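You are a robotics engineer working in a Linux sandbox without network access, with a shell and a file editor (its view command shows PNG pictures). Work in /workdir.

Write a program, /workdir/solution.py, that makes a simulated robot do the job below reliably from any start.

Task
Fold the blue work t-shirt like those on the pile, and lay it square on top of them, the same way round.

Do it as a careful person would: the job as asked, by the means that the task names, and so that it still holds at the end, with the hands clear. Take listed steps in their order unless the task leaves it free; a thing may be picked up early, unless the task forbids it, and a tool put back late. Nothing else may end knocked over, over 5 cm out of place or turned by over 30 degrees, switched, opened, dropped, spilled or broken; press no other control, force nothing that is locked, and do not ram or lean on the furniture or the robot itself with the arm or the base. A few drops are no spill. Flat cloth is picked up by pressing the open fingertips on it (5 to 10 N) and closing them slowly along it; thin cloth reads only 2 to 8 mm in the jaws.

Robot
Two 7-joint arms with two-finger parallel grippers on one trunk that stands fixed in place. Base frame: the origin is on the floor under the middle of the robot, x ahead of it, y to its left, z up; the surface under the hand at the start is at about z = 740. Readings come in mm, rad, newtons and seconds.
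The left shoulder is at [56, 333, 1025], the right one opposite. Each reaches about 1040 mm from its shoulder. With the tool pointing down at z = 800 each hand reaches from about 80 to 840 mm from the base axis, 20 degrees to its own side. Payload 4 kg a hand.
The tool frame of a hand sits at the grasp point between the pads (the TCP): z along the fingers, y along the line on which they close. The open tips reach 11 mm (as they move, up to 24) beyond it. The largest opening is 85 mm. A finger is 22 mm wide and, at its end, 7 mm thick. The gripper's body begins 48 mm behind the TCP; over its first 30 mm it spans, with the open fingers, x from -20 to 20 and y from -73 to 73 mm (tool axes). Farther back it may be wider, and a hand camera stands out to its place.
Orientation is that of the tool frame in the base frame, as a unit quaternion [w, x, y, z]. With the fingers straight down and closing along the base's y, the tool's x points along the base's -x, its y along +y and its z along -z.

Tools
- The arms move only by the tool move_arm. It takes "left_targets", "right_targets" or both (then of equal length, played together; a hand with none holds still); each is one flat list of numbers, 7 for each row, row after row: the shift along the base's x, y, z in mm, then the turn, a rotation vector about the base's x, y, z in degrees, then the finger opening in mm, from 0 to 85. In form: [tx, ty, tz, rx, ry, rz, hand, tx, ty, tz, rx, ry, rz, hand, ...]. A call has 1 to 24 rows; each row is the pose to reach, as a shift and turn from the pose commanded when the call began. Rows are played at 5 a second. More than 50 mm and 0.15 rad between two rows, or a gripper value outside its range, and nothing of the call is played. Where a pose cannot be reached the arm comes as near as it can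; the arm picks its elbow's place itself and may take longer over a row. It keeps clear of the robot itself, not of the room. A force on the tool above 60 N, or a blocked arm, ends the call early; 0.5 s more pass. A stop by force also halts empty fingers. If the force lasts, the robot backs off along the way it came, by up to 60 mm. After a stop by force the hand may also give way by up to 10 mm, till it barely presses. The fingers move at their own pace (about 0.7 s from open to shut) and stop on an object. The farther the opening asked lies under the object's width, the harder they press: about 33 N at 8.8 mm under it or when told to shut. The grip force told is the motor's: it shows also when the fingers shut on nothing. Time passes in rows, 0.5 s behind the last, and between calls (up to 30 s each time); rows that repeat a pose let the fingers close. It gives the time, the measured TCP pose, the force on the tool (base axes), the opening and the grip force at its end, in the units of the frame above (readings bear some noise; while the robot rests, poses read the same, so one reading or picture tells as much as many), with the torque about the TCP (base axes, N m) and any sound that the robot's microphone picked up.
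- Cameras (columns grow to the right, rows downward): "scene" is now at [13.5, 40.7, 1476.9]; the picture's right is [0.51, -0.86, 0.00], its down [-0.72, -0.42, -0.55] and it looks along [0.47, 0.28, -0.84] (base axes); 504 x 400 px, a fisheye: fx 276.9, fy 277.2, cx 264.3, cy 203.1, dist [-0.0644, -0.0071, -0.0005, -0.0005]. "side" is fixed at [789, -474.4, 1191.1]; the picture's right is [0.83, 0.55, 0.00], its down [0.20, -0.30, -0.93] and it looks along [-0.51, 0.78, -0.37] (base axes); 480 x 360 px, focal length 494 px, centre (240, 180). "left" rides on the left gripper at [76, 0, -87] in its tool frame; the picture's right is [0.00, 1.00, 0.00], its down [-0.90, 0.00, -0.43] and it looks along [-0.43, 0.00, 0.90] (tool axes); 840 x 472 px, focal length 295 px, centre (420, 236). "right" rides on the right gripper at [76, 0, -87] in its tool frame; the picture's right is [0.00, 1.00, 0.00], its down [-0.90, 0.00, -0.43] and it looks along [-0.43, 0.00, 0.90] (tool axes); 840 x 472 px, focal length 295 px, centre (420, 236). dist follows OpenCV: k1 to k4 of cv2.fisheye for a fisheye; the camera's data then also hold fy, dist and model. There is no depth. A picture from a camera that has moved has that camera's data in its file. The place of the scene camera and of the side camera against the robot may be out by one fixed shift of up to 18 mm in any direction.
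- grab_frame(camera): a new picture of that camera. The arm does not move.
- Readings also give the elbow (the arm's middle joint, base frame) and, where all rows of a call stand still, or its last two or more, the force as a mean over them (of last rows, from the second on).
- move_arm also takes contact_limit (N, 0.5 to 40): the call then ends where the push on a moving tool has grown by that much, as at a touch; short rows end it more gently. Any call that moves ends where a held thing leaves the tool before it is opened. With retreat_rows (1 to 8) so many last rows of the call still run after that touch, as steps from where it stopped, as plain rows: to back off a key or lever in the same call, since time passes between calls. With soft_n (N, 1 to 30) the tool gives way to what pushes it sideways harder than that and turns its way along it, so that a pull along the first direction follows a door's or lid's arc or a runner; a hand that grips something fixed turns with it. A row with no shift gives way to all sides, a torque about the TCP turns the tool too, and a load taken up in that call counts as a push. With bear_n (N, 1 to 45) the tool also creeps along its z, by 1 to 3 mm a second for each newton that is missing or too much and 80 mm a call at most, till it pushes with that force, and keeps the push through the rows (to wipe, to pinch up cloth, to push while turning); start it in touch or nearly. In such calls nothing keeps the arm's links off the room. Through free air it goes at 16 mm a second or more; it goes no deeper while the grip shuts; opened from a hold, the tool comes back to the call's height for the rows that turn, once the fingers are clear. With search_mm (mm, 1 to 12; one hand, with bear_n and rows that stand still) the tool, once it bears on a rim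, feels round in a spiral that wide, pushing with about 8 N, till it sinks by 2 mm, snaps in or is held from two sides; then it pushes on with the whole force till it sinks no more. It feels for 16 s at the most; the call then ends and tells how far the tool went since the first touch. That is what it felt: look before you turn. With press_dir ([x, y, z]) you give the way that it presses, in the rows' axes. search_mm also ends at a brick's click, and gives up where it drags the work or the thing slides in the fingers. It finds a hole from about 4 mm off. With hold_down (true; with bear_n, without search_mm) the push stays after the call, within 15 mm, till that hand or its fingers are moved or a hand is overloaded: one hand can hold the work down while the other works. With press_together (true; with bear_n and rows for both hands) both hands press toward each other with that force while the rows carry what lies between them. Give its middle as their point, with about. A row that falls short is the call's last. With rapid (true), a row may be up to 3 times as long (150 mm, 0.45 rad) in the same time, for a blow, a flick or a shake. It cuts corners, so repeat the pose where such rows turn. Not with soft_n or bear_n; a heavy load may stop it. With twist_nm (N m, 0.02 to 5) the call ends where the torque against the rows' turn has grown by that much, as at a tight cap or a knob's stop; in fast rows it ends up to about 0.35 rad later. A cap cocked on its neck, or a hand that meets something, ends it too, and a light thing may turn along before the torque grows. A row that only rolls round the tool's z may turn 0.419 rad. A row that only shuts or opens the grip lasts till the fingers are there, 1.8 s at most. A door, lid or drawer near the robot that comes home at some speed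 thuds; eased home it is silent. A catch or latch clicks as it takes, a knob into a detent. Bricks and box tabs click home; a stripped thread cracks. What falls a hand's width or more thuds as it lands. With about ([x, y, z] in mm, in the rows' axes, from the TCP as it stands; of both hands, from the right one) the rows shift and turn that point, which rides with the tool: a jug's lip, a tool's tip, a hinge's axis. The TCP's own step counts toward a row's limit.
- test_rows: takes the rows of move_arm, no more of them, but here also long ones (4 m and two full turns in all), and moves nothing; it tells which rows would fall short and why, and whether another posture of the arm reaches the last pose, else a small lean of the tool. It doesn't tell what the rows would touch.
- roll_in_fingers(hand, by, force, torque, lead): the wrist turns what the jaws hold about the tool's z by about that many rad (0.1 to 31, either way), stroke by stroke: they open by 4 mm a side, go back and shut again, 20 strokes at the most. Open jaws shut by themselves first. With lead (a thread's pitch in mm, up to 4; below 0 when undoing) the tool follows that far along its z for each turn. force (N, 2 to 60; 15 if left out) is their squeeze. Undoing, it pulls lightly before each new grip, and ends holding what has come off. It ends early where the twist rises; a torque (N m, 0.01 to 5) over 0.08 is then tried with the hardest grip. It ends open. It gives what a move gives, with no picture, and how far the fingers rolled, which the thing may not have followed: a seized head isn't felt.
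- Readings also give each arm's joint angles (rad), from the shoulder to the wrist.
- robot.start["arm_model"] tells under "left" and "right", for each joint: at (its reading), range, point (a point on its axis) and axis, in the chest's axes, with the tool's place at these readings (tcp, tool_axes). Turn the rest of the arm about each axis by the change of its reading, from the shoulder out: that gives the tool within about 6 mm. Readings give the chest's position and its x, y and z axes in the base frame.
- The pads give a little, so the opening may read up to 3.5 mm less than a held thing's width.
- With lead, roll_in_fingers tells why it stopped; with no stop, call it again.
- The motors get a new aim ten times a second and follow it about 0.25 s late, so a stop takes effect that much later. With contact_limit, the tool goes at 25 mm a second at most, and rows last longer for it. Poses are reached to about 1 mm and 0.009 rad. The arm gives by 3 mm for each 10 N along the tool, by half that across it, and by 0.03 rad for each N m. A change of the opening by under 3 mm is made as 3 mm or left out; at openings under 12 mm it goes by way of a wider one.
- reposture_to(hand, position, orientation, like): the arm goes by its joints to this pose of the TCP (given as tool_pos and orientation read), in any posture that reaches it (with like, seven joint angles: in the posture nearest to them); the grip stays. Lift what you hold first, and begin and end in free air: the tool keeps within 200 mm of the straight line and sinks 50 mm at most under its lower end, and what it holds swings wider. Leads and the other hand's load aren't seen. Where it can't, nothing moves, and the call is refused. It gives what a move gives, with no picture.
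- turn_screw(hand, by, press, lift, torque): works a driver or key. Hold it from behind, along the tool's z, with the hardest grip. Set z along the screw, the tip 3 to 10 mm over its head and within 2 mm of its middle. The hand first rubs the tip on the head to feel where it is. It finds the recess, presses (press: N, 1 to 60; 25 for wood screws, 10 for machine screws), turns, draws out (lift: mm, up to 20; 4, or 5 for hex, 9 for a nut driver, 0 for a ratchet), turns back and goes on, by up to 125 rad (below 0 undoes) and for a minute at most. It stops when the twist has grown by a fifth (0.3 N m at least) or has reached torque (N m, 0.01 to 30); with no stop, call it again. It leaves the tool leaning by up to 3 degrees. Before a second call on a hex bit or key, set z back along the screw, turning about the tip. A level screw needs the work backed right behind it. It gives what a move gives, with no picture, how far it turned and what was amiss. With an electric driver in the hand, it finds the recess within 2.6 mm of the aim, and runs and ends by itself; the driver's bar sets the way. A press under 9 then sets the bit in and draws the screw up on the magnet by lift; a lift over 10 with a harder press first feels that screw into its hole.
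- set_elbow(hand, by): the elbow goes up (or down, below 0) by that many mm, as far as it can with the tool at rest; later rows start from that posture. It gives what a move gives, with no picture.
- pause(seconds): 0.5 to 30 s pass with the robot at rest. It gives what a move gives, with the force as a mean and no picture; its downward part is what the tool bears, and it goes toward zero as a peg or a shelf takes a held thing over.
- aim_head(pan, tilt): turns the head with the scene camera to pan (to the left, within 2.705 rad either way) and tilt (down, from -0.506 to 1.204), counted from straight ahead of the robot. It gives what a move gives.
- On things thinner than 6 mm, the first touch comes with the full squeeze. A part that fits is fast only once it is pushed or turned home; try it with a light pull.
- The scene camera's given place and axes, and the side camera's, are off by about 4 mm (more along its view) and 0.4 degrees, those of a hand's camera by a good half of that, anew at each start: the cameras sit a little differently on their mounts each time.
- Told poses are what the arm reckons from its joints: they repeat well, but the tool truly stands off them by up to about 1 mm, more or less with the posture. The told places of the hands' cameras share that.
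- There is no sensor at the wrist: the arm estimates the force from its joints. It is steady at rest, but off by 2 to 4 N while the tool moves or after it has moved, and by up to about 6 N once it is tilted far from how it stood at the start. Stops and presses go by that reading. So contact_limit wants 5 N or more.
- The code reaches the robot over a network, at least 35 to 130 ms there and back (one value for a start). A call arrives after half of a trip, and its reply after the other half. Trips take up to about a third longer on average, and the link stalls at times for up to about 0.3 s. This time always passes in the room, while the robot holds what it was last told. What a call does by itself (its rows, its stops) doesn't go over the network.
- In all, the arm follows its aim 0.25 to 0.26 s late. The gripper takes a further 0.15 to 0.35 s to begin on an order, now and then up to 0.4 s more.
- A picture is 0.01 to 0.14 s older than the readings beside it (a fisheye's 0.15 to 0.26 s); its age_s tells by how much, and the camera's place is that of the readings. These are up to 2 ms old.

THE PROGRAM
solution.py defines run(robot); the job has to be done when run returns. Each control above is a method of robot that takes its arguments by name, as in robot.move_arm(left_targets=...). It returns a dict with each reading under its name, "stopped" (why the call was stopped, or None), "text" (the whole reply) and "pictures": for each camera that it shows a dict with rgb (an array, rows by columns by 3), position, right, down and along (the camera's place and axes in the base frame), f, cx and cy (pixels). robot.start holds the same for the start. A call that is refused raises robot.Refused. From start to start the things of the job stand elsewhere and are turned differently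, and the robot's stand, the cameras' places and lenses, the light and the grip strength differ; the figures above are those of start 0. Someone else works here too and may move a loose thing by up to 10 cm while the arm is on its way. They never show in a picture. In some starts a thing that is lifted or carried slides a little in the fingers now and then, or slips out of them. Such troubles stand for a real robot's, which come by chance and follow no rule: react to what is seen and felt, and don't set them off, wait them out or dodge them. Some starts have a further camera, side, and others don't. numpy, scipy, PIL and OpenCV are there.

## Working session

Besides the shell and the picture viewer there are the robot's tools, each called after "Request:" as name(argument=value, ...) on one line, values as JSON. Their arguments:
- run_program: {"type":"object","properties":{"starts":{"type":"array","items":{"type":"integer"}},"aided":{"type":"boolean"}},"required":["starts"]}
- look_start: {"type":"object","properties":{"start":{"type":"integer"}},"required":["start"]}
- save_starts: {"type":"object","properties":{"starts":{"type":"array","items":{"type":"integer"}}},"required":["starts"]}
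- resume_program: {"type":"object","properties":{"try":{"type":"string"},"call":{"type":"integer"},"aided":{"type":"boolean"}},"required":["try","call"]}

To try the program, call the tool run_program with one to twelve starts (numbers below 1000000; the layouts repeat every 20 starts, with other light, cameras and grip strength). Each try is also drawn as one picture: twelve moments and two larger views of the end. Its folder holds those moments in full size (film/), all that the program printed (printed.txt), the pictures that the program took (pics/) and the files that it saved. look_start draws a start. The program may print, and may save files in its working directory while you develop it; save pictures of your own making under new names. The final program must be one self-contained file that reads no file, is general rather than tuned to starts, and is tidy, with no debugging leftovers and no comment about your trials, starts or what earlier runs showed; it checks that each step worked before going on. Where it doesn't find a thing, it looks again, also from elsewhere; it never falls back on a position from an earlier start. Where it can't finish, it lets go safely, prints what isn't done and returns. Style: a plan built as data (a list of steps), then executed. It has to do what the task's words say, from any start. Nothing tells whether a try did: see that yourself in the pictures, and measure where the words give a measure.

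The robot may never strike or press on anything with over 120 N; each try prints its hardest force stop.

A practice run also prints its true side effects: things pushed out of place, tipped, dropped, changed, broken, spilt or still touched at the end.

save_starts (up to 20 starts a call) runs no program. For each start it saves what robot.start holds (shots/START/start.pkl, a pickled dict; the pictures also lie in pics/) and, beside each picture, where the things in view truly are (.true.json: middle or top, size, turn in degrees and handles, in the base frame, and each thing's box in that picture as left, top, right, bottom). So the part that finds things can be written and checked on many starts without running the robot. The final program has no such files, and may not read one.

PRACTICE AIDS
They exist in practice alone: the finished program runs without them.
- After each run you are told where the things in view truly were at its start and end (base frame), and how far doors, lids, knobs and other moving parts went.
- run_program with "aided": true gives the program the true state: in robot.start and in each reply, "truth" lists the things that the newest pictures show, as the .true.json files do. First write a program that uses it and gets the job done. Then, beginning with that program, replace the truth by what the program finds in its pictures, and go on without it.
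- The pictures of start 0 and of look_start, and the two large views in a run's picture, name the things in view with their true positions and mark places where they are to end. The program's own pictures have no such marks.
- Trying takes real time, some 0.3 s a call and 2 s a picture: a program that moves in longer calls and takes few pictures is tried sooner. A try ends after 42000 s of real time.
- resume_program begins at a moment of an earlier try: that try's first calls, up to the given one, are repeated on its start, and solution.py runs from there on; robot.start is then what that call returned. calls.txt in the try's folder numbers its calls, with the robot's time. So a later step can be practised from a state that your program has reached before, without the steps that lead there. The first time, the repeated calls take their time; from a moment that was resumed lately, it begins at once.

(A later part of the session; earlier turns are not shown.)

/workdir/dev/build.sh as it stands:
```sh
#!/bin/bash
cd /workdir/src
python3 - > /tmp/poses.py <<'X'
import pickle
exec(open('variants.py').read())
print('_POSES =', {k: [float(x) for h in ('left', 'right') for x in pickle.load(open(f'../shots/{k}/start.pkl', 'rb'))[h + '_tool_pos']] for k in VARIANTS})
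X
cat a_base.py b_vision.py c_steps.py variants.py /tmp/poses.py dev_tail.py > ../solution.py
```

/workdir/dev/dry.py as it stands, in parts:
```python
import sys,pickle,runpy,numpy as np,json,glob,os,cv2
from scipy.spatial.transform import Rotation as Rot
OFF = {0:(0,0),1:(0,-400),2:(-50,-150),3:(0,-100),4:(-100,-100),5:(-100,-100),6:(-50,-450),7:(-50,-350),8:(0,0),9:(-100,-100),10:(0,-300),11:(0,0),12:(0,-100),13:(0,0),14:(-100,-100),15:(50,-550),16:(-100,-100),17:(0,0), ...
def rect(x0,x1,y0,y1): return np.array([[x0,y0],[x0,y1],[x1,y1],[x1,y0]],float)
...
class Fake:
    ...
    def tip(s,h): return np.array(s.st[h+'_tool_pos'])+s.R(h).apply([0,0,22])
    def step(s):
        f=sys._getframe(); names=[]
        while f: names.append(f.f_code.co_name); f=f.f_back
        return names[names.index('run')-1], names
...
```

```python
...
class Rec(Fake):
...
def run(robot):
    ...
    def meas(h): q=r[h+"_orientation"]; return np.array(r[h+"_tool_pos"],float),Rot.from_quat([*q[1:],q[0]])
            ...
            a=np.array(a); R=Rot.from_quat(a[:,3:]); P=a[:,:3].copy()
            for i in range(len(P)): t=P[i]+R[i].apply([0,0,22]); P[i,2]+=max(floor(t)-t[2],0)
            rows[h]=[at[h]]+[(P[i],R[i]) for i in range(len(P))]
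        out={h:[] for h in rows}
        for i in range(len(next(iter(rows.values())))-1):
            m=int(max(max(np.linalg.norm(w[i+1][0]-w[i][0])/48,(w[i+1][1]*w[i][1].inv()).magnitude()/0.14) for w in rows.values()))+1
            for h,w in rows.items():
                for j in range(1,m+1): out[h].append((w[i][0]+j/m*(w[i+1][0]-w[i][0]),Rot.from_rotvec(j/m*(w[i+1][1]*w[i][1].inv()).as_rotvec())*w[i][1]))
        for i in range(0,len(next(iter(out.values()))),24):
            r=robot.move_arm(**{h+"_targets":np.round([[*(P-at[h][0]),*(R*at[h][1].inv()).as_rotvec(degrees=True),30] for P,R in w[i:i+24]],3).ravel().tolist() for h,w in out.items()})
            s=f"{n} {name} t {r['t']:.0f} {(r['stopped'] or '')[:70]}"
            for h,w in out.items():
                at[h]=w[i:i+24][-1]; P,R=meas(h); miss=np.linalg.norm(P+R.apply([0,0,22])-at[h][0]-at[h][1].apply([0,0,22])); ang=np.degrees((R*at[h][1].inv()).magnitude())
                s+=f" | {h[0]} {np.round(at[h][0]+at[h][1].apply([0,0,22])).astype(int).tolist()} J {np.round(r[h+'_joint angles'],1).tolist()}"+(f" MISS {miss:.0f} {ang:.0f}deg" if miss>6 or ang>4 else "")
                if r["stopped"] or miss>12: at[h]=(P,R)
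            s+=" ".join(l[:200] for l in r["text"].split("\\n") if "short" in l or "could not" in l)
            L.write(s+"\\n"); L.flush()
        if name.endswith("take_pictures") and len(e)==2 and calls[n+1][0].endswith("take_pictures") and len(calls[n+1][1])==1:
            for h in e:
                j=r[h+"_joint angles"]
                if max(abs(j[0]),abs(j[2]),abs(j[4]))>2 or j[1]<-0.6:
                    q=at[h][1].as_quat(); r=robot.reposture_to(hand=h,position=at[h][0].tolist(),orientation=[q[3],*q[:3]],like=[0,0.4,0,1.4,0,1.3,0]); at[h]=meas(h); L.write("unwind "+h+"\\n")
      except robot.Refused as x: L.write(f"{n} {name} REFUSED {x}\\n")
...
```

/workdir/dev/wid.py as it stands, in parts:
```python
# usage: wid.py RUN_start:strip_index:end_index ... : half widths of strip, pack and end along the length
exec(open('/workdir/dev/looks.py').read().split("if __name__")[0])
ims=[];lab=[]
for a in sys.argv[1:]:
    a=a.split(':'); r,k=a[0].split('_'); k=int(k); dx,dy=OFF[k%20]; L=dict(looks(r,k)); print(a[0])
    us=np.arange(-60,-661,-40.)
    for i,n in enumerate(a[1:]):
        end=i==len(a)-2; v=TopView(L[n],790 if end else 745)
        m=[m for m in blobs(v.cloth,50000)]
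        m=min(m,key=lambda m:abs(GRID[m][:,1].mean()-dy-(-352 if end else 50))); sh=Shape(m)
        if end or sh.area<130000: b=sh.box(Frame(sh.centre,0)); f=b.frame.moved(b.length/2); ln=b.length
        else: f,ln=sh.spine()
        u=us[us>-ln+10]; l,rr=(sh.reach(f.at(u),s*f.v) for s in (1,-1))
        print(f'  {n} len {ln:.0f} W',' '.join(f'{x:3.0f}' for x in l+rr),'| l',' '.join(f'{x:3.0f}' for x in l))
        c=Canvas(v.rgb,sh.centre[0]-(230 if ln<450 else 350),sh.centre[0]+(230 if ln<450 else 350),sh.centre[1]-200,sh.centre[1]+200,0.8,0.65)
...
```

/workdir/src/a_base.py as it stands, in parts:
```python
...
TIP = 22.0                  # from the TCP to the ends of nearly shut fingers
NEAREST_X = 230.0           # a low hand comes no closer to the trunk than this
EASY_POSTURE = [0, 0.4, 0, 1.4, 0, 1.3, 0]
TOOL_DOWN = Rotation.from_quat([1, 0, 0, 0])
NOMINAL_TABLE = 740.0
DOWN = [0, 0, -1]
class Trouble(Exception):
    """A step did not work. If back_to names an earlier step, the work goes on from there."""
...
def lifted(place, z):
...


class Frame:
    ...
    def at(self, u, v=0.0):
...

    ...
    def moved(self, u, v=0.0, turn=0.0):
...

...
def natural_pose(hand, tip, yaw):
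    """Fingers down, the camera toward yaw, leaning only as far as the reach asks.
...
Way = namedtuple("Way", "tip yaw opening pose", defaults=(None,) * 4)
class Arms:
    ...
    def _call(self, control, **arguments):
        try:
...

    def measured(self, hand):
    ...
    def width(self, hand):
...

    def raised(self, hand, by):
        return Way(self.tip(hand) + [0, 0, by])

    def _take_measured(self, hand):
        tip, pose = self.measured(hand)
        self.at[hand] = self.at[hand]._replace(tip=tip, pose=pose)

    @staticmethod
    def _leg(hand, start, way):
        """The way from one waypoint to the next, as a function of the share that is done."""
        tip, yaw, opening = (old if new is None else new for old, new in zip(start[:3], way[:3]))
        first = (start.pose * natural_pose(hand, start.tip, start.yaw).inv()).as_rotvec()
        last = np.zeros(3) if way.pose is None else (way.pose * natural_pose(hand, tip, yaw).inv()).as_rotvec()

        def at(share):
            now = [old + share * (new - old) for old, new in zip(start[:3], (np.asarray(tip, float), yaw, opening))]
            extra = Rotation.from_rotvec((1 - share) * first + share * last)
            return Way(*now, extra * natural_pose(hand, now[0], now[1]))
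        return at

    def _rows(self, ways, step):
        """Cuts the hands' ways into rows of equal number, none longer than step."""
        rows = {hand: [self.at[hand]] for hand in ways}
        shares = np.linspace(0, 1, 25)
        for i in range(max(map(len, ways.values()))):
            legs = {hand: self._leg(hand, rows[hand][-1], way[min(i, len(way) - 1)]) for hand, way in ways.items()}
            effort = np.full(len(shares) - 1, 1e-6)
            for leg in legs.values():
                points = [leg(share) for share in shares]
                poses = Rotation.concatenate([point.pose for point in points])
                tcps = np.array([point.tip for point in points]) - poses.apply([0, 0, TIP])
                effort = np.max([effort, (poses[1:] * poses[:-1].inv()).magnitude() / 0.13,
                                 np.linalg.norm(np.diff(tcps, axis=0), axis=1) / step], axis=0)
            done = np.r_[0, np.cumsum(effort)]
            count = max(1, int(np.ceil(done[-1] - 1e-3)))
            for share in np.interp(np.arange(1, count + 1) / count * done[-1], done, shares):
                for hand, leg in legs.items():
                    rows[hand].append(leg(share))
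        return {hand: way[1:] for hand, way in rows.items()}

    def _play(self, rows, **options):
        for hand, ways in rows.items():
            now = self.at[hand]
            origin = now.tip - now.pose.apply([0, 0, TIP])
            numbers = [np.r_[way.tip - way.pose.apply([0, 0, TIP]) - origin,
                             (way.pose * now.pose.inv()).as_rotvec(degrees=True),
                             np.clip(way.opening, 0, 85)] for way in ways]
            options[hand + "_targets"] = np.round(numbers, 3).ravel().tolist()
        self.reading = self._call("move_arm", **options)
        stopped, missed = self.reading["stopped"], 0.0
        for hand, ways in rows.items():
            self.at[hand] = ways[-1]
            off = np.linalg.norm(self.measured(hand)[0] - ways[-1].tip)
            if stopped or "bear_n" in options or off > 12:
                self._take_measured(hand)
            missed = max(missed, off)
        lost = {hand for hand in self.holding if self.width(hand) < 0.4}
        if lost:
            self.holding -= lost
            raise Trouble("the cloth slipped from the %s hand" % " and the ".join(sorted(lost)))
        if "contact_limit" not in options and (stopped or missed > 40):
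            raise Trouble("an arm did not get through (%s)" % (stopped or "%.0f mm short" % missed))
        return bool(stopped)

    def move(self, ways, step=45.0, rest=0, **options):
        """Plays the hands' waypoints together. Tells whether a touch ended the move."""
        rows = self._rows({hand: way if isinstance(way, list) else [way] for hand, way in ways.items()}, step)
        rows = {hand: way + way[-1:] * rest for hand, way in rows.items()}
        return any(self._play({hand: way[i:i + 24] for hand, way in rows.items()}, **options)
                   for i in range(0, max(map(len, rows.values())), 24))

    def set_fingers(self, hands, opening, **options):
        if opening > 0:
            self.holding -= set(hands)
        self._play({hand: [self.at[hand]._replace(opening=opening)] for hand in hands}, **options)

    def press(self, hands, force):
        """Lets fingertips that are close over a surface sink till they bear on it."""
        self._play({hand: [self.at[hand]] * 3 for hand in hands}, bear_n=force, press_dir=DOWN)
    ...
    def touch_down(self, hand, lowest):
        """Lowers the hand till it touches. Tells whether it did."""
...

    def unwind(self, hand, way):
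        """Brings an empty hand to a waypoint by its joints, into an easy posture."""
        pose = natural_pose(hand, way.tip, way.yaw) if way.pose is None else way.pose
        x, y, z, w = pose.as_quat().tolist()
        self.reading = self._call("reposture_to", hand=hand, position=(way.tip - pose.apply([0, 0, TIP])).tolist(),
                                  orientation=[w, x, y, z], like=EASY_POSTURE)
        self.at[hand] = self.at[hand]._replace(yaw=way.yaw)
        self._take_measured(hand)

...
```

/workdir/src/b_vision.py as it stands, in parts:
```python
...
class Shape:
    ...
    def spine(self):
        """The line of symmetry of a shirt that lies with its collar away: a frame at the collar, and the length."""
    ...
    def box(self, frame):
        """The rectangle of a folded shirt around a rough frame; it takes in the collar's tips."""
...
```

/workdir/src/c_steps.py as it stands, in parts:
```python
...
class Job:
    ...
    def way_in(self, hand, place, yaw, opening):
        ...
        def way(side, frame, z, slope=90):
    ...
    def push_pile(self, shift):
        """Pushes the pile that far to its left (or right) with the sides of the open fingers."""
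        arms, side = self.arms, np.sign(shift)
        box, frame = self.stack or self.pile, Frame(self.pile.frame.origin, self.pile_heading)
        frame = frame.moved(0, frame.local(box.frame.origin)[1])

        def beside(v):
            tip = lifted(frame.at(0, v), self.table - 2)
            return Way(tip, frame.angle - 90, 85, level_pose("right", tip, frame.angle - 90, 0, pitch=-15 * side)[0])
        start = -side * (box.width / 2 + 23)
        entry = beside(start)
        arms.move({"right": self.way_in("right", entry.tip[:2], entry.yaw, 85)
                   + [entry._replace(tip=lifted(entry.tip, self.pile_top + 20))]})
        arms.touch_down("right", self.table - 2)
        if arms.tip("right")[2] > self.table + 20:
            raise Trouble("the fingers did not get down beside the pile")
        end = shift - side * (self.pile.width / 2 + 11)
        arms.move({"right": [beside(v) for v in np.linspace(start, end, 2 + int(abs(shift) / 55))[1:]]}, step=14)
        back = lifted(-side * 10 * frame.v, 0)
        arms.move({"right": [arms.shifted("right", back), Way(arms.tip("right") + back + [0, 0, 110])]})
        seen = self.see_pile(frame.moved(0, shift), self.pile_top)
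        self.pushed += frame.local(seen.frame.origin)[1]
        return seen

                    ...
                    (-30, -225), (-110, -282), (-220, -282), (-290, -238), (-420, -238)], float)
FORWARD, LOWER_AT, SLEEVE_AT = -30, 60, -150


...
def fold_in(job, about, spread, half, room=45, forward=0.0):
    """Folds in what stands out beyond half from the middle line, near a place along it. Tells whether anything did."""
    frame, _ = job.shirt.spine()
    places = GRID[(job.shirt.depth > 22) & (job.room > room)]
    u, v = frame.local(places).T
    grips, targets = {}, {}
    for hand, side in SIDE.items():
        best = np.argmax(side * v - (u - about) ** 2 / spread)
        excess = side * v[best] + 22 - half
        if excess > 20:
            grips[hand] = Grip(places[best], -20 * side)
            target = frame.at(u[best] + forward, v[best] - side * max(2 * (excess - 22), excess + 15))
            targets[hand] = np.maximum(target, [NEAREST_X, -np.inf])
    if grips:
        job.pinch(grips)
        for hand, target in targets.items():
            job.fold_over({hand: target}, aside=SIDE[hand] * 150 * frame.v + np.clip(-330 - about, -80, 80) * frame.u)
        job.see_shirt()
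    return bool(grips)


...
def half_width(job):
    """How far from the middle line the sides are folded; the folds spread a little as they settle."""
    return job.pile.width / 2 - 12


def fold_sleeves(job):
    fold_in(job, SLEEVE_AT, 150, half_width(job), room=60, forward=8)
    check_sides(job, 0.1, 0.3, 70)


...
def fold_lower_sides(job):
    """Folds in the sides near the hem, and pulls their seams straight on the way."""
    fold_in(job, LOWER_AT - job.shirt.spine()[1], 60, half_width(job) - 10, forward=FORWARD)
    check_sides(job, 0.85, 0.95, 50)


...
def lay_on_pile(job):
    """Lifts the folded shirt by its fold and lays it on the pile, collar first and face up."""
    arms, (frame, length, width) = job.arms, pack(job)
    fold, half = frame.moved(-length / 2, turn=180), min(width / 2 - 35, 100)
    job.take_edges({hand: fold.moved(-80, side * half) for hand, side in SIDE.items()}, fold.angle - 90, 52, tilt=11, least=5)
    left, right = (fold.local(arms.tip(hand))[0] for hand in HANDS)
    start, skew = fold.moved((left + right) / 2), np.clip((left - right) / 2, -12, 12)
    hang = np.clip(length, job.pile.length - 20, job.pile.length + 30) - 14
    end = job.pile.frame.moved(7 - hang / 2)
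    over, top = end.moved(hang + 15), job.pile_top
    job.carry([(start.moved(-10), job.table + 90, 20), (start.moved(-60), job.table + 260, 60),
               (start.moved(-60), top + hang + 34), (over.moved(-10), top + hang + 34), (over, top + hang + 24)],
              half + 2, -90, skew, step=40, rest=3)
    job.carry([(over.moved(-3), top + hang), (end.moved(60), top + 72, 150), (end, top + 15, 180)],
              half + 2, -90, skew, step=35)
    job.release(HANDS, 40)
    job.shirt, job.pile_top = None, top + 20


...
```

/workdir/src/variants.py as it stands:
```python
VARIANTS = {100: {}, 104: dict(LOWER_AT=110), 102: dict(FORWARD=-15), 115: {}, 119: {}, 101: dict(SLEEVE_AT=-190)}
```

View /workdir/v/m1.png

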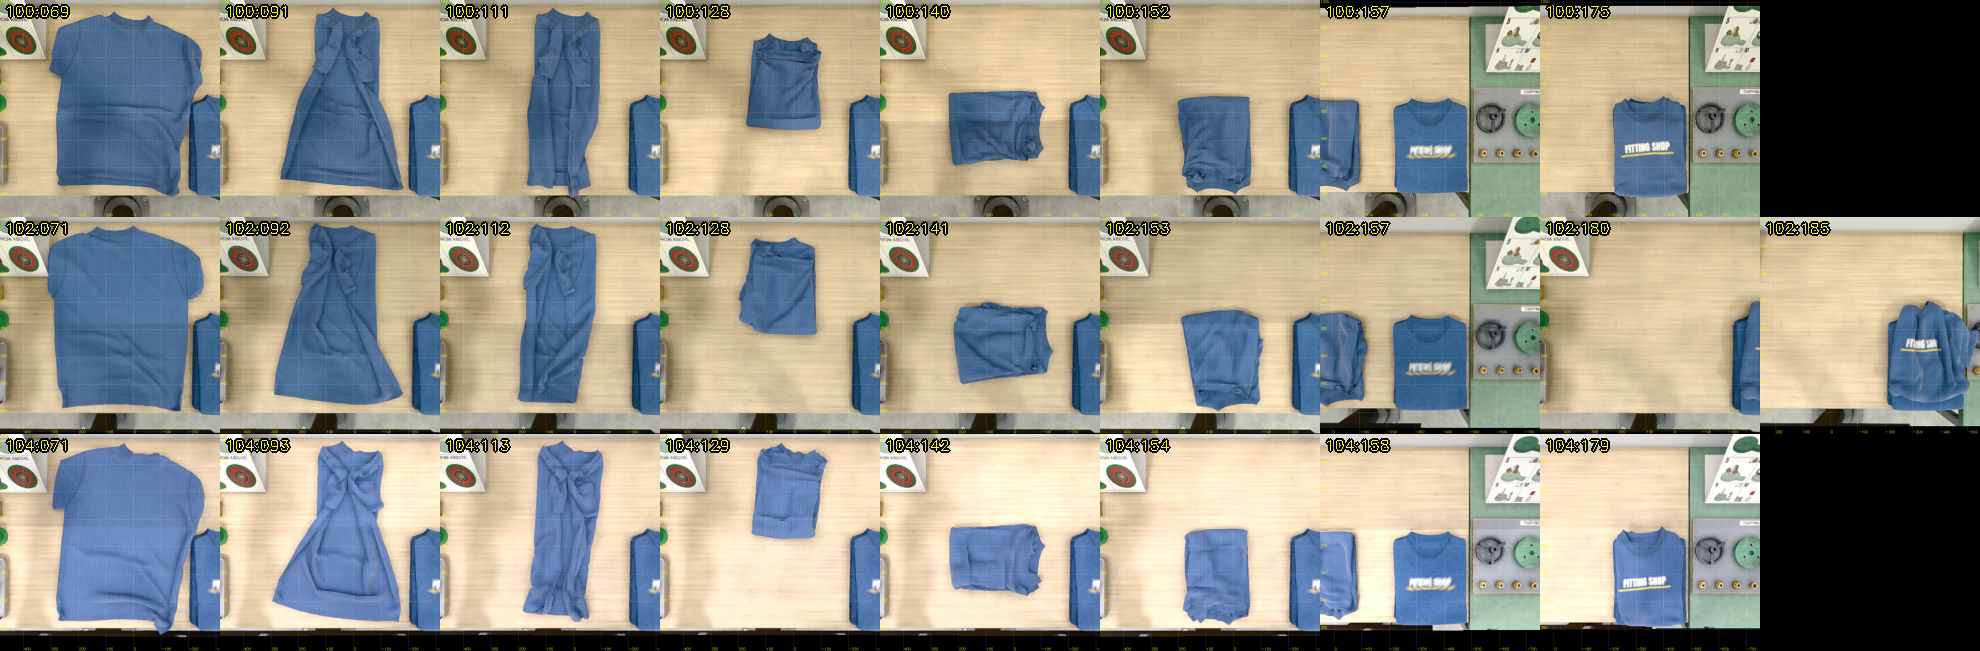

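View /workdir/v/m2.png

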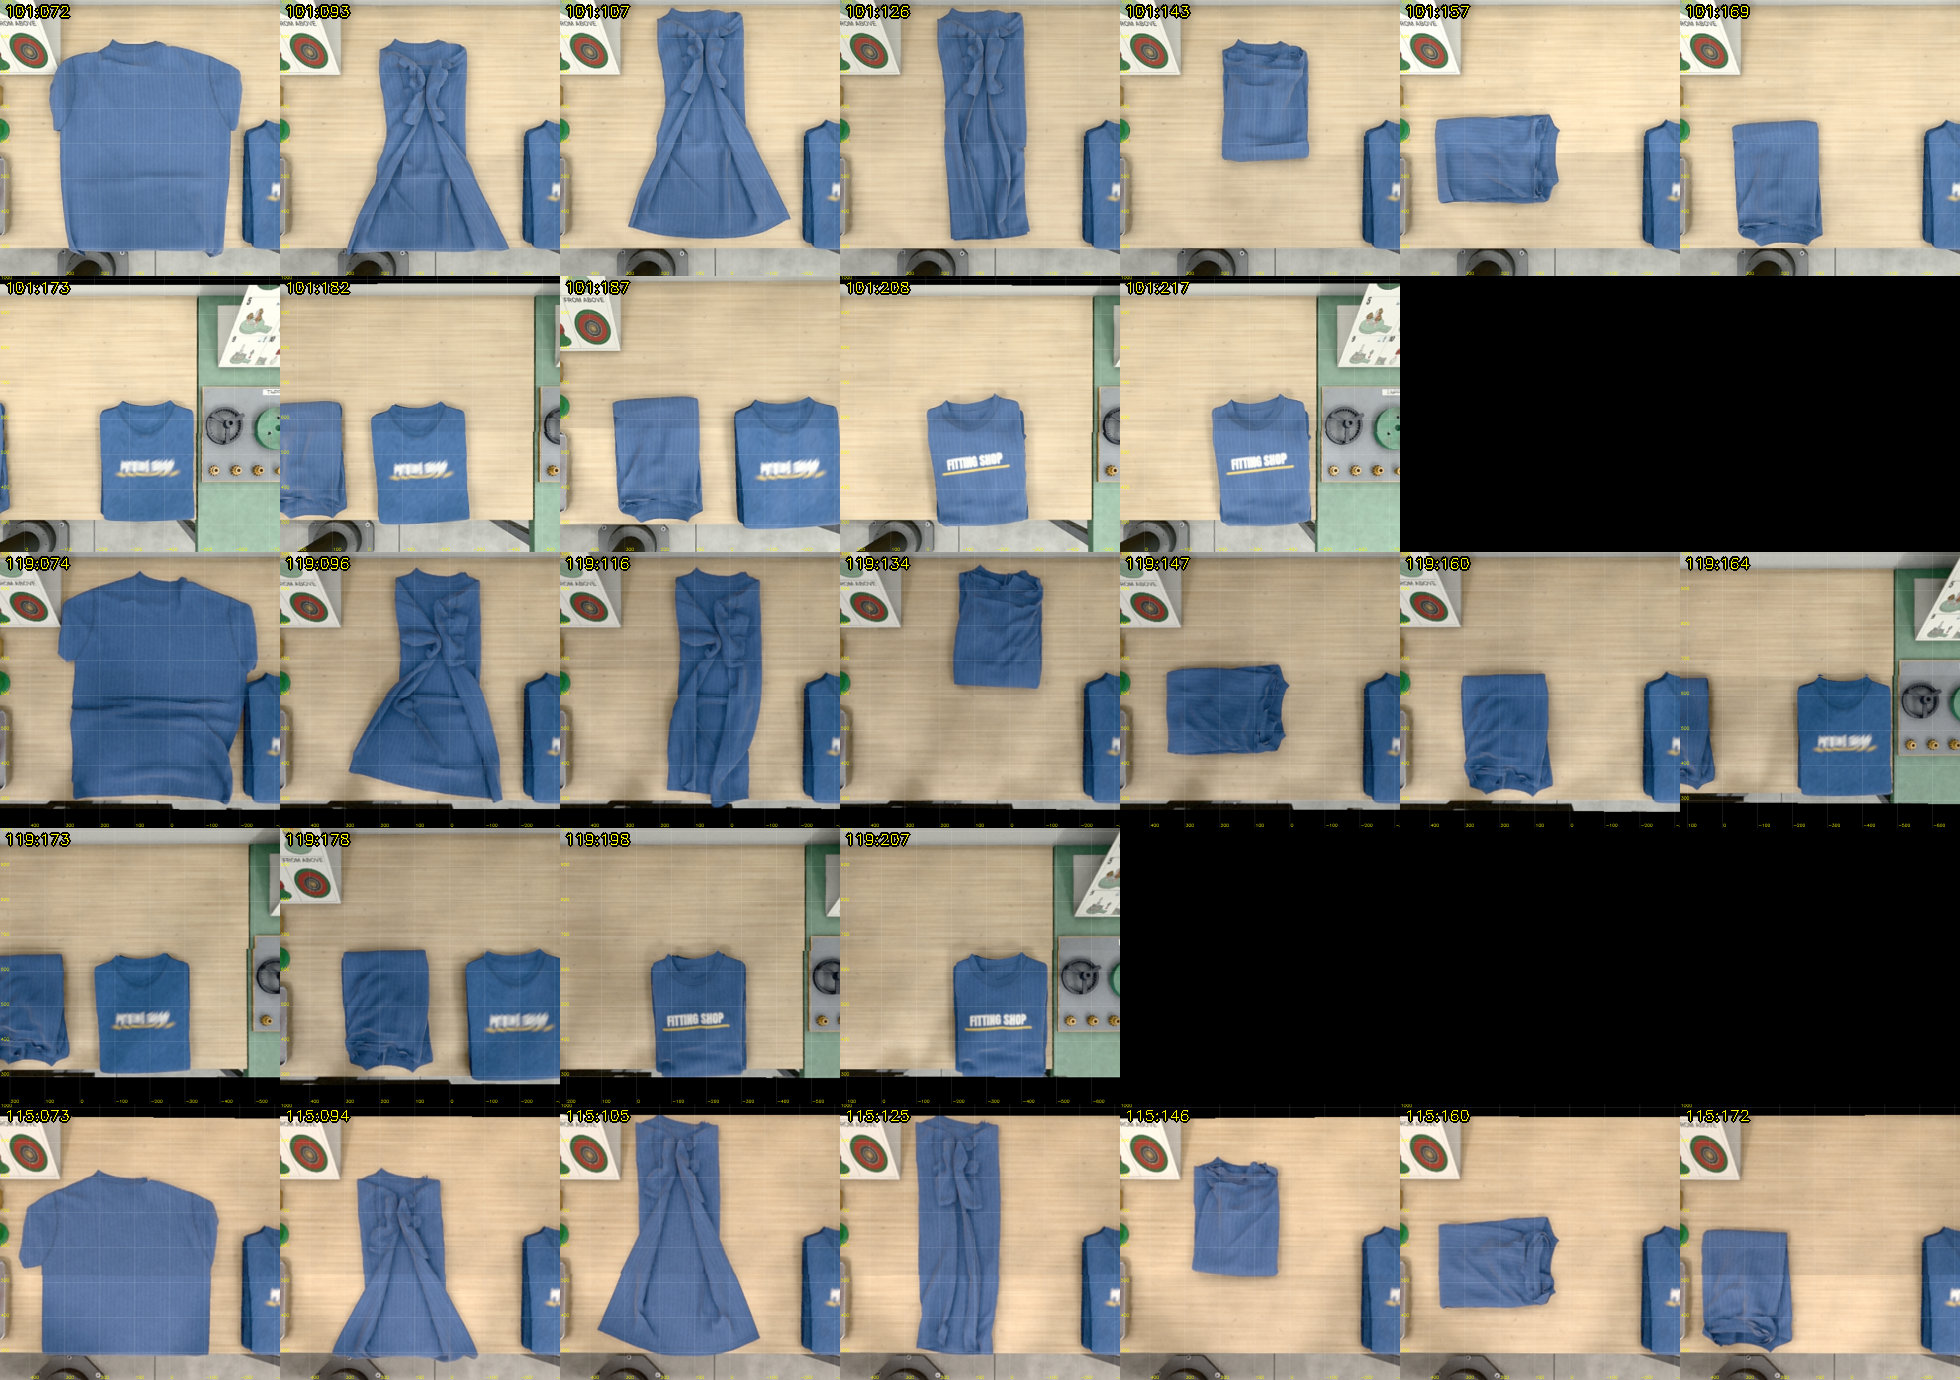

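View /workdir/v/m3.png

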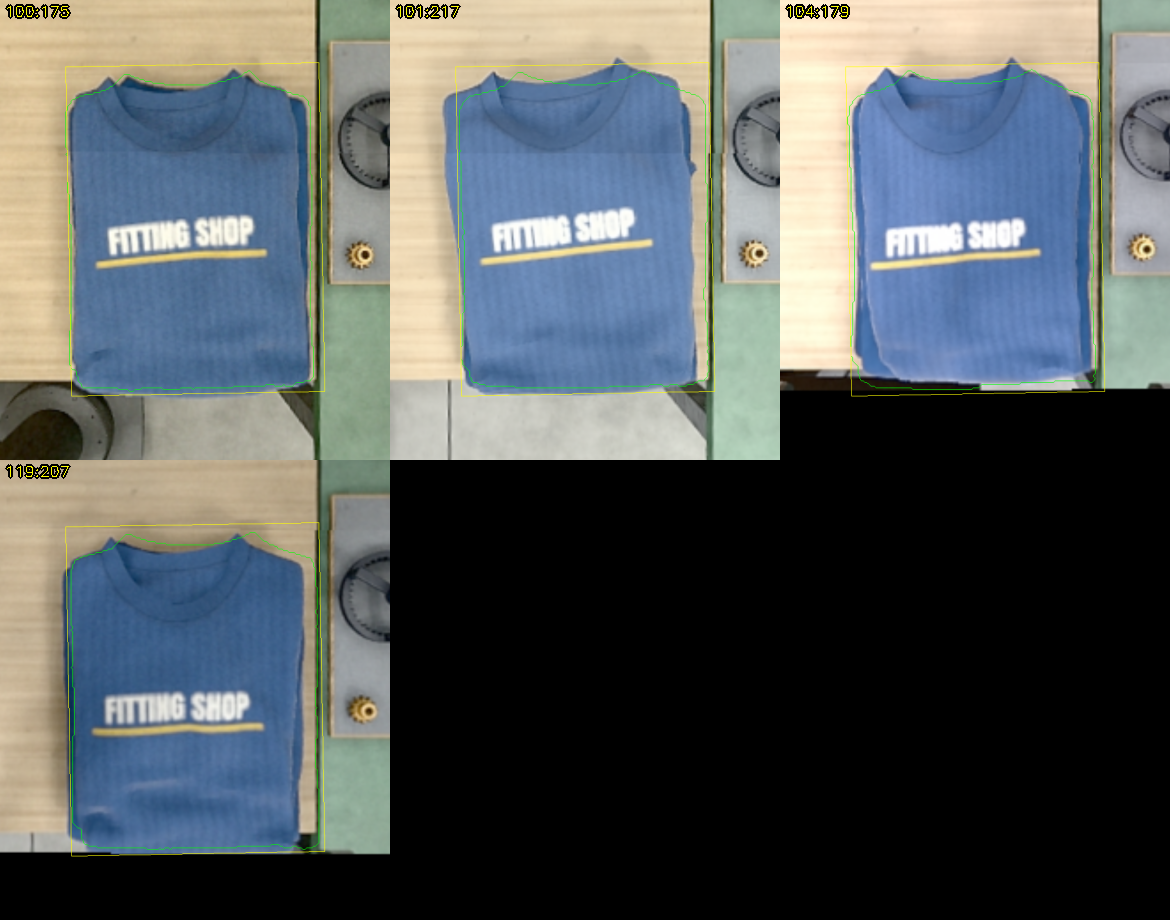

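```bash
cd /workdir && python3 dev/wid.py 028_100:091:111:128:152:175 028_104:093:113:129:154:179 028_101:107:126:143:169:217 028_119:096:116:134:160:207 028_102:092:112:128:153:185 028_115:105:125:146:172:172 | cut -c1-110; python3 - <<'X'
import cv2,numpy as np
ims=[cv2.imread(f'/workdir/runs/028_start{k}/film.png') for k in (100,104,101,119)]
o=np.vstack([np.hstack([im[600:,640:] for im in ims[:2]]),np.hstack([im[600:,640:] for im in ims[2:]])]); o2=np.vstack([np.hstack([im[600:,100:560] for im in ims[:2]]),np.hstack([im[600:,100:560] for im in ims[2:]])])
cv2.imwrite('/workdir/v/m4.png',np.hstack([o2,o]))
X
```

```text
028_100
  091 len 642 W 231 236 233 233 239 255 277 299 331 356 375 391 405 423 435 | l 106 107 105 104 109 124 147 16
  111 len 645 W 234 238 238 238 236 242 248 250 257 248 225 206 208 214 226 | l 129 129 125 122 118 120 122 12
  128 len 345 W 245 243 241 245 249 259 265 | l 116 121 121 124 125 128 131
  152 len 339 W 261 257 247 246 242 249 231 | l 134 130 124 122 118 127 113
  175 len 368 W 267 269 267 263 263 263 267 265 | l 135 136 134 130 131 133 134 132
028_104
  093 len 640 W 236 237 230 229 242 222 237 275 317 349 386 418 443 462 409 | l 127 125 120 116 113 111 117 13
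  113 len 634 W 237 236 229 230 228 225 218 217 206 205 206 207 192 219 238 | l 125 122 118 115 113 111 108 10
  129 len 340 W 249 238 233 232 231 234 229 | l 116 116 117 115 116 120 121
  154 len 332 W 227 229 231 229 227 239 225 | l 113 116 117 114 110 121 112
  179 len 362 W 267 267 265 263 263 261 267 259 | l 134 134 133 131 132 132 135 127
028_101
  107 len 663 W 243 245 237 231 230 225 232 245 273 291 329 367 405 436 447 | l 123 125 120 114 112 109 115 12
  126 len 662 W 243 245 239 233 229 225 232 231 235 225 225 219 219 217 222 | l 127 128 123 116 113 110 114 11
  143 len 345 W 243 243 241 239 239 243 247 | l 120 121 120 119 119 124 127
  169 len 349 W 241 243 241 239 242 239 239 | l 122 123 122 121 120 116 115
  217 len 375 W 273 277 275 269 261 259 259 263 | l 138 140 140 134 130 128 130 132
028_119
  096 len 633 W 243 245 243 239 233 231 231 251 296 330 360 392 415 429 342 | l 156 151 144 132 123 115 112 11
  116 len 641 W 241 244 244 238 234 234 238 238 237 242 244 231 234 230 234 | l 139 136 131 121 114 109 109 10
  134 len 342 W 240 233 235 241 250 253 249 | l 122 117 115 121 125 126 124
  160 len 334 W 247 247 247 237 237 245 237 | l 125 126 125 120 118 121 108
  207 len 360 W 271 271 269 267 265 263 261 263 | l 137 137 136 134 132 132 133 131
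028_102
  092 len 646 W 244 243 240 261 270 275 294 307 323 335 368 403 438 462 406 | l 128 122 117 133 138 138 149 15
  112 len 646 W 243 240 245 250 262 253 250 243 240 243 239 228 223 212 210 | l 130 123 123 126 134 120 115 11
  128 len 351 W 232 238 246 258 276 274 279 222 | l 118 120 122 131 145 137 140  84
  153 len 347 W 275 272 276 257 247 242 235 | l 142 139 133 129 125 122 116
  185 len 401 W 236 335 327 310 300 285 300 282 278 | l 125 164 160 156 152 149 147 143 139
028_115
  105 len 690 W 233 235 233 231 231 231 229 227 255 293 329 361 393 425 445 307 | l 124 123 121 117 114 114 11
  125 len 683 W 233 235 233 231 231 231 231 231 229 227 227 223 215 207 209 215 | l 122 122 120 116 114 114 11
  146 len 335 W 237 241 241 241 239 239 241 | l 124 123 120 120 119 120 124
  172 len 329 W 245 245 249 251 253 251 251 | l 127 125 126 124 124 123 123
  172 len 345 W 283 281 285 283 285 287 289 | l 142 141 143 142 144 144 143
```

View /workdir/v/m4.png

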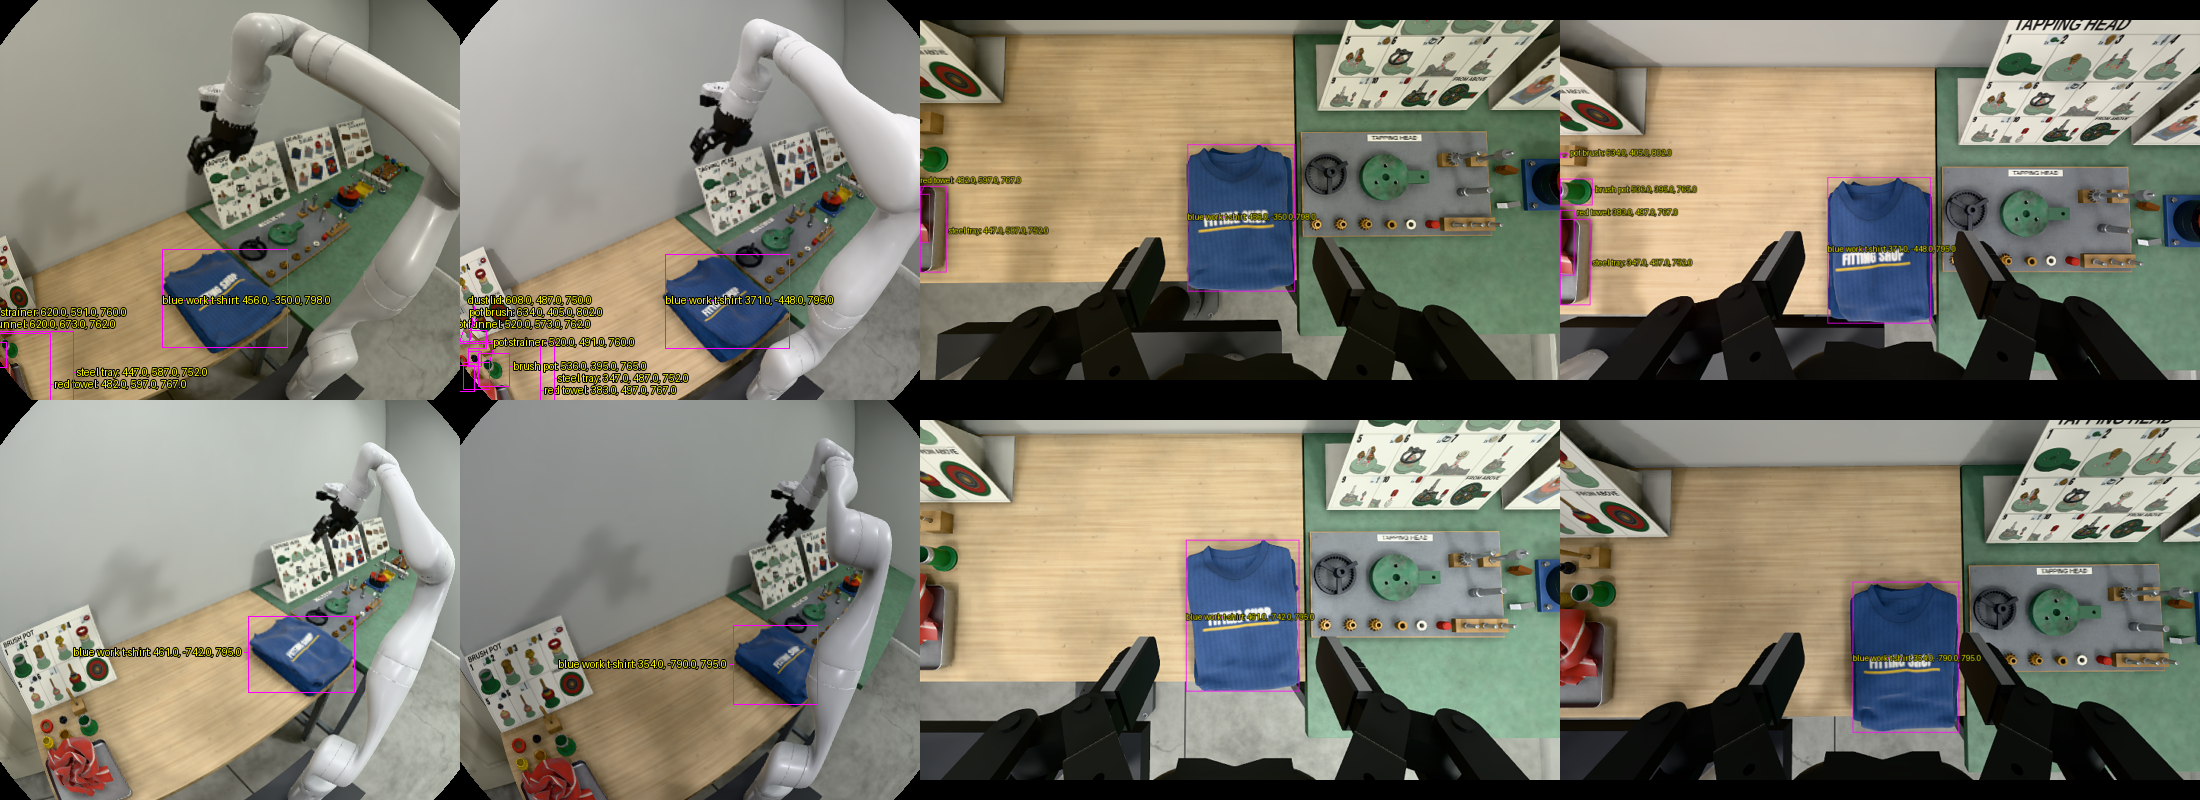

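```bash
cd /workdir && python3 - <<'X'
def edit(p,pairs):
    s=open(p).read()
    for a,b in pairs:
        if isinstance(a,tuple): i=s.index(a[0]); j=s.index(a[1],i); s=s[:i]+b+s[j:]
        else: assert s.count(a)==1,(s.count(a),a); s=s.replace(a,b)
    open(p,'w').write(s)
edit('/workdir/src/a_base.py',[
('import Rotation\n','import Rotation, Slerp\n'),
('''EASY_POSTURE = [0, 0.4, 0, 1.4, 0, 1.3, 0]
''','''EASY_POSTURE = [0, 0.4, 0, 1.4, 0, 1.3, 0]
RIGHT_ELBOW_OUT = [1.2, 0.3, 0.7, 1.4, 0, 1.3, 0]
'''),
(('    @staticmethod\n    def _leg','    def set_fingers'),'''    @staticmethod
    def _leg(hand, start, way, shares):
        """Points on the way from one waypoint to the next: tips, yaws, openings and poses."""
        end = [old if new is None else new for old, new in zip(start[:3], way[:3])]
        tips, yaws, openings = (old + np.multiply.outer(shares, np.subtract(new, old)) for old, new in zip(start, end))
        natural = Rotation.concatenate([natural_pose(hand, tip, yaw) for tip, yaw in zip(tips, yaws)])
        first = (start.pose * natural[0].inv()).as_rotvec()
        last = np.zeros(3) if way.pose is None else (way.pose * natural[-1].inv()).as_rotvec()
        return Way(tips, yaws, openings, Rotation.from_rotvec(first + np.outer(shares, last - first)) * natural)

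    def _rows(self, ways, step):
        """Cuts the hands' ways into rows of equal number, none longer than step."""
        rows = {hand: [self.at[hand]] for hand in ways}
        shares = np.linspace(0, 1, 25)
        for i in range(max(map(len, ways.values()))):
            legs = {hand: self._leg(hand, rows[hand][-1], way[min(i, len(way) - 1)], shares) for hand, way in ways.items()}
            effort = np.full(len(shares) - 1, 1e-6)
            for tips, _, _, poses in legs.values():
                effort = np.max([effort, (poses[1:] * poses[:-1].inv()).magnitude() / 0.13,
                                 np.linalg.norm(np.diff(tips - poses.apply([0, 0, TIP]), axis=0), axis=1) / step], axis=0)
            done = np.r_[0, np.cumsum(effort)]
            count = max(1, int(np.ceil(done[-1] - 1e-3)))
            cuts = np.interp(np.arange(1, count + 1) / count * done[-1], done, shares)
            for hand, leg in legs.items():
                for share, pose in zip(cuts, Slerp(shares, leg.pose)(cuts)):
                    rows[hand].append(Way(*(part[0] + share * (part[-1] - part[0]) for part in leg[:3]), pose))
        return {hand: way[1:] for hand, way in rows.items()}

    def _targets(self, hand, ways):
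        now = self.at[hand]
        origin = now.tip - now.pose.apply([0, 0, TIP])
        numbers = [np.r_[way.tip - way.pose.apply([0, 0, TIP]) - origin,
                         (way.pose * now.pose.inv()).as_rotvec(degrees=True),
                         np.clip(way.opening, 0, 85)] for way in ways]
        return np.round(numbers, 3).ravel().tolist()

    def _play(self, rows, **options):
        self.reading = self._call("move_arm", **options,
                                  **{hand + "_targets": self._targets(hand, ways) for hand, ways in rows.items()})
        stopped = self.reading["stopped"]
        gaps = np.max([[np.linalg.norm(self.measured(hand)[0] - way.tip) for way in ways]
                       for hand, ways in rows.items()], axis=0)
        for hand, ways in rows.items():
            self.at[hand] = ways[np.argmin(gaps) if stopped else -1]
            if stopped or "bear_n" in options or gaps[-1] > 12:
                self._take_measured(hand)
        lost = {hand for hand in self.holding if self.width(hand) < 0.4}
        if lost:
            self.holding -= lost
            raise Trouble("the cloth slipped from the %s hand" % " and the ".join(sorted(lost)))
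        if stopped and "left the tool" in stopped:      # only cloth that clung to the fingers has come off
            return self.move({hand: ways[np.argmin(gaps):] for hand, ways in rows.items()}, **options)
        if "contact_limit" not in options and (stopped or gaps[-1] > 40):
            raise Trouble("an arm did not get through (%s)" % (stopped or "%.0f mm short" % gaps[-1]))
        return bool(stopped)

    def move(self, ways, step=45.0, rest=0, **options):
        """Plays the hands' waypoints together. Tells whether a touch ended the move."""
        rows = self._rows({hand: way if isinstance(way, list) else [way] for hand, way in ways.items()}, step)
        rows = {hand: way + way[-1:] * rest for hand, way in rows.items()}
        return any(self._play({hand: way[i:i + 24] for hand, way in rows.items()}, **options)
                   for i in range(0, max(map(len, rows.values())), 24))

'''),
('''    def unwind(self, hand, way):
        """Brings an empty hand to a waypoint by its joints, into an easy posture."""''','''    def unwind(self, hand, way, posture=EASY_POSTURE):
        """Brings an empty hand to a waypoint by its joints, as near to a posture as it can."""'''),
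('like=EASY_POSTURE','like=posture'),
])
edit('/workdir/src/c_steps.py',[
(('        start = -side * (box.width / 2 + 23)','        end = shift - side *'),'''        for gap in (23, 34, 44):
            start = -side * (box.width / 2 + gap)
            entry = beside(start)
            arms.move({"right": self.way_in("right", entry.tip[:2], entry.yaw, 85)
                       + [entry._replace(tip=lifted(entry.tip, self.pile_top + 20))]})
            arms.touch_down("right", self.table - 2)
            if arms.tip("right")[2] < self.table + 16:
                break
        else:
            raise Trouble("the fingers did not get down beside the pile")
'''),
('FORWARD, LOWER_AT, SLEEVE_AT = -30, 60, -150\n','ELBOW = True\n'),
('max(2 * (excess - 22), excess + 15)','max(2 * (excess - 28), excess + 15)'),
('return job.pile.width / 2 - 12','return job.pile.width / 2 - 9'),
('fold_in(job, SLEEVE_AT, 150,','fold_in(job, -160, 150,'),
('fold_in(job, LOWER_AT - job.shirt.spine()[1], 60, half_width(job) - 10, forward=FORWARD)','fold_in(job, 60 - job.shirt.spine()[1], 60, half_width(job) - 8, forward=-30)'),
('''    fold, half = frame.moved(-length / 2, turn=180), min(width / 2 - 35, 100)
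''','''    fold, half = frame.moved(-length / 2, turn=180), min(width / 2 - 35, 100)
    if ELBOW: arms.unwind("right", arms.at["right"], RIGHT_ELBOW_OUT)
'''),
])
edit('/workdir/dev/ghost.py',[
('''        for i in range(0,len(next(iter(out.values()))),24):''','''        N=3 if name.startswith("lay_on_pile.carry") else 24
        for i in range(0,len(next(iter(out.values()))),N):'''),
('for P,R in w[i:i+24]]','for P,R in w[i:i+N]]'),
('at[h]=w[i:i+24][-1]','at[h]=w[i:i+N][-1]'),
('''            s+=" ".join(l[:200]''','''            pts={}
            for h,y in (("left",330),("right",-330)):
                P,R=meas(h); q=np.array([[60,y,1025],r[h+"_elbow"],P-R.apply([0,0,310]),P-R.apply([0,0,100])],float); pts[h]=np.vstack([np.linspace(a,b,12) for a,b in zip(q,q[1:])])
            d=np.linalg.norm(pts["left"][:,None]-pts["right"][None],axis=-1)
            s+=f" GAP {d[:,:24].min():.0f} hands {d[24:,24:].min():.0f} relbow {np.round(r['right_elbow']).astype(int).tolist()} "
            s+=" ".join(l[:200]'''),
])
X
ls shots | tr '\n' ' '; echo 'VARIANTS = {2: dict(ELBOW=False), 102: {}, 104: {}, 3: {}, 10: {}, 7: {}}' > src/variants.py; bash dev/build.sh; time python3 dev/dry.py 119 115 2>&1 | tail -30
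```

```text
0 1 10 100 101 102 104 11 115 119 12 13 14 15 16 17 18 19 2 3 4 5 6 60 62 63 64 65 68 7 8 80 81 82 84 9 95 99 layout 119
    landing   [935.  20.] -3 620
    lean turn_round left 26
    pile bring_pile_near  [ 481. -164.]
    close lay_on_pile  128
    pile put_pile_back  [ 481. -343.]
   t 323
done
layout 115
    lean open_by_sleeves left 33
    landing   [786. 125.] 0 486
    lean draw_in_seams left 32
    lean turn_round left 31
    pile bring_pile_near  [481. -68.]
    lean lay_on_pile left 49
    pile put_pile_back  [ 481. -276.]
   t 337
done
real	0m19.890s
user	0m19.787s
sys	0m1.154s
```

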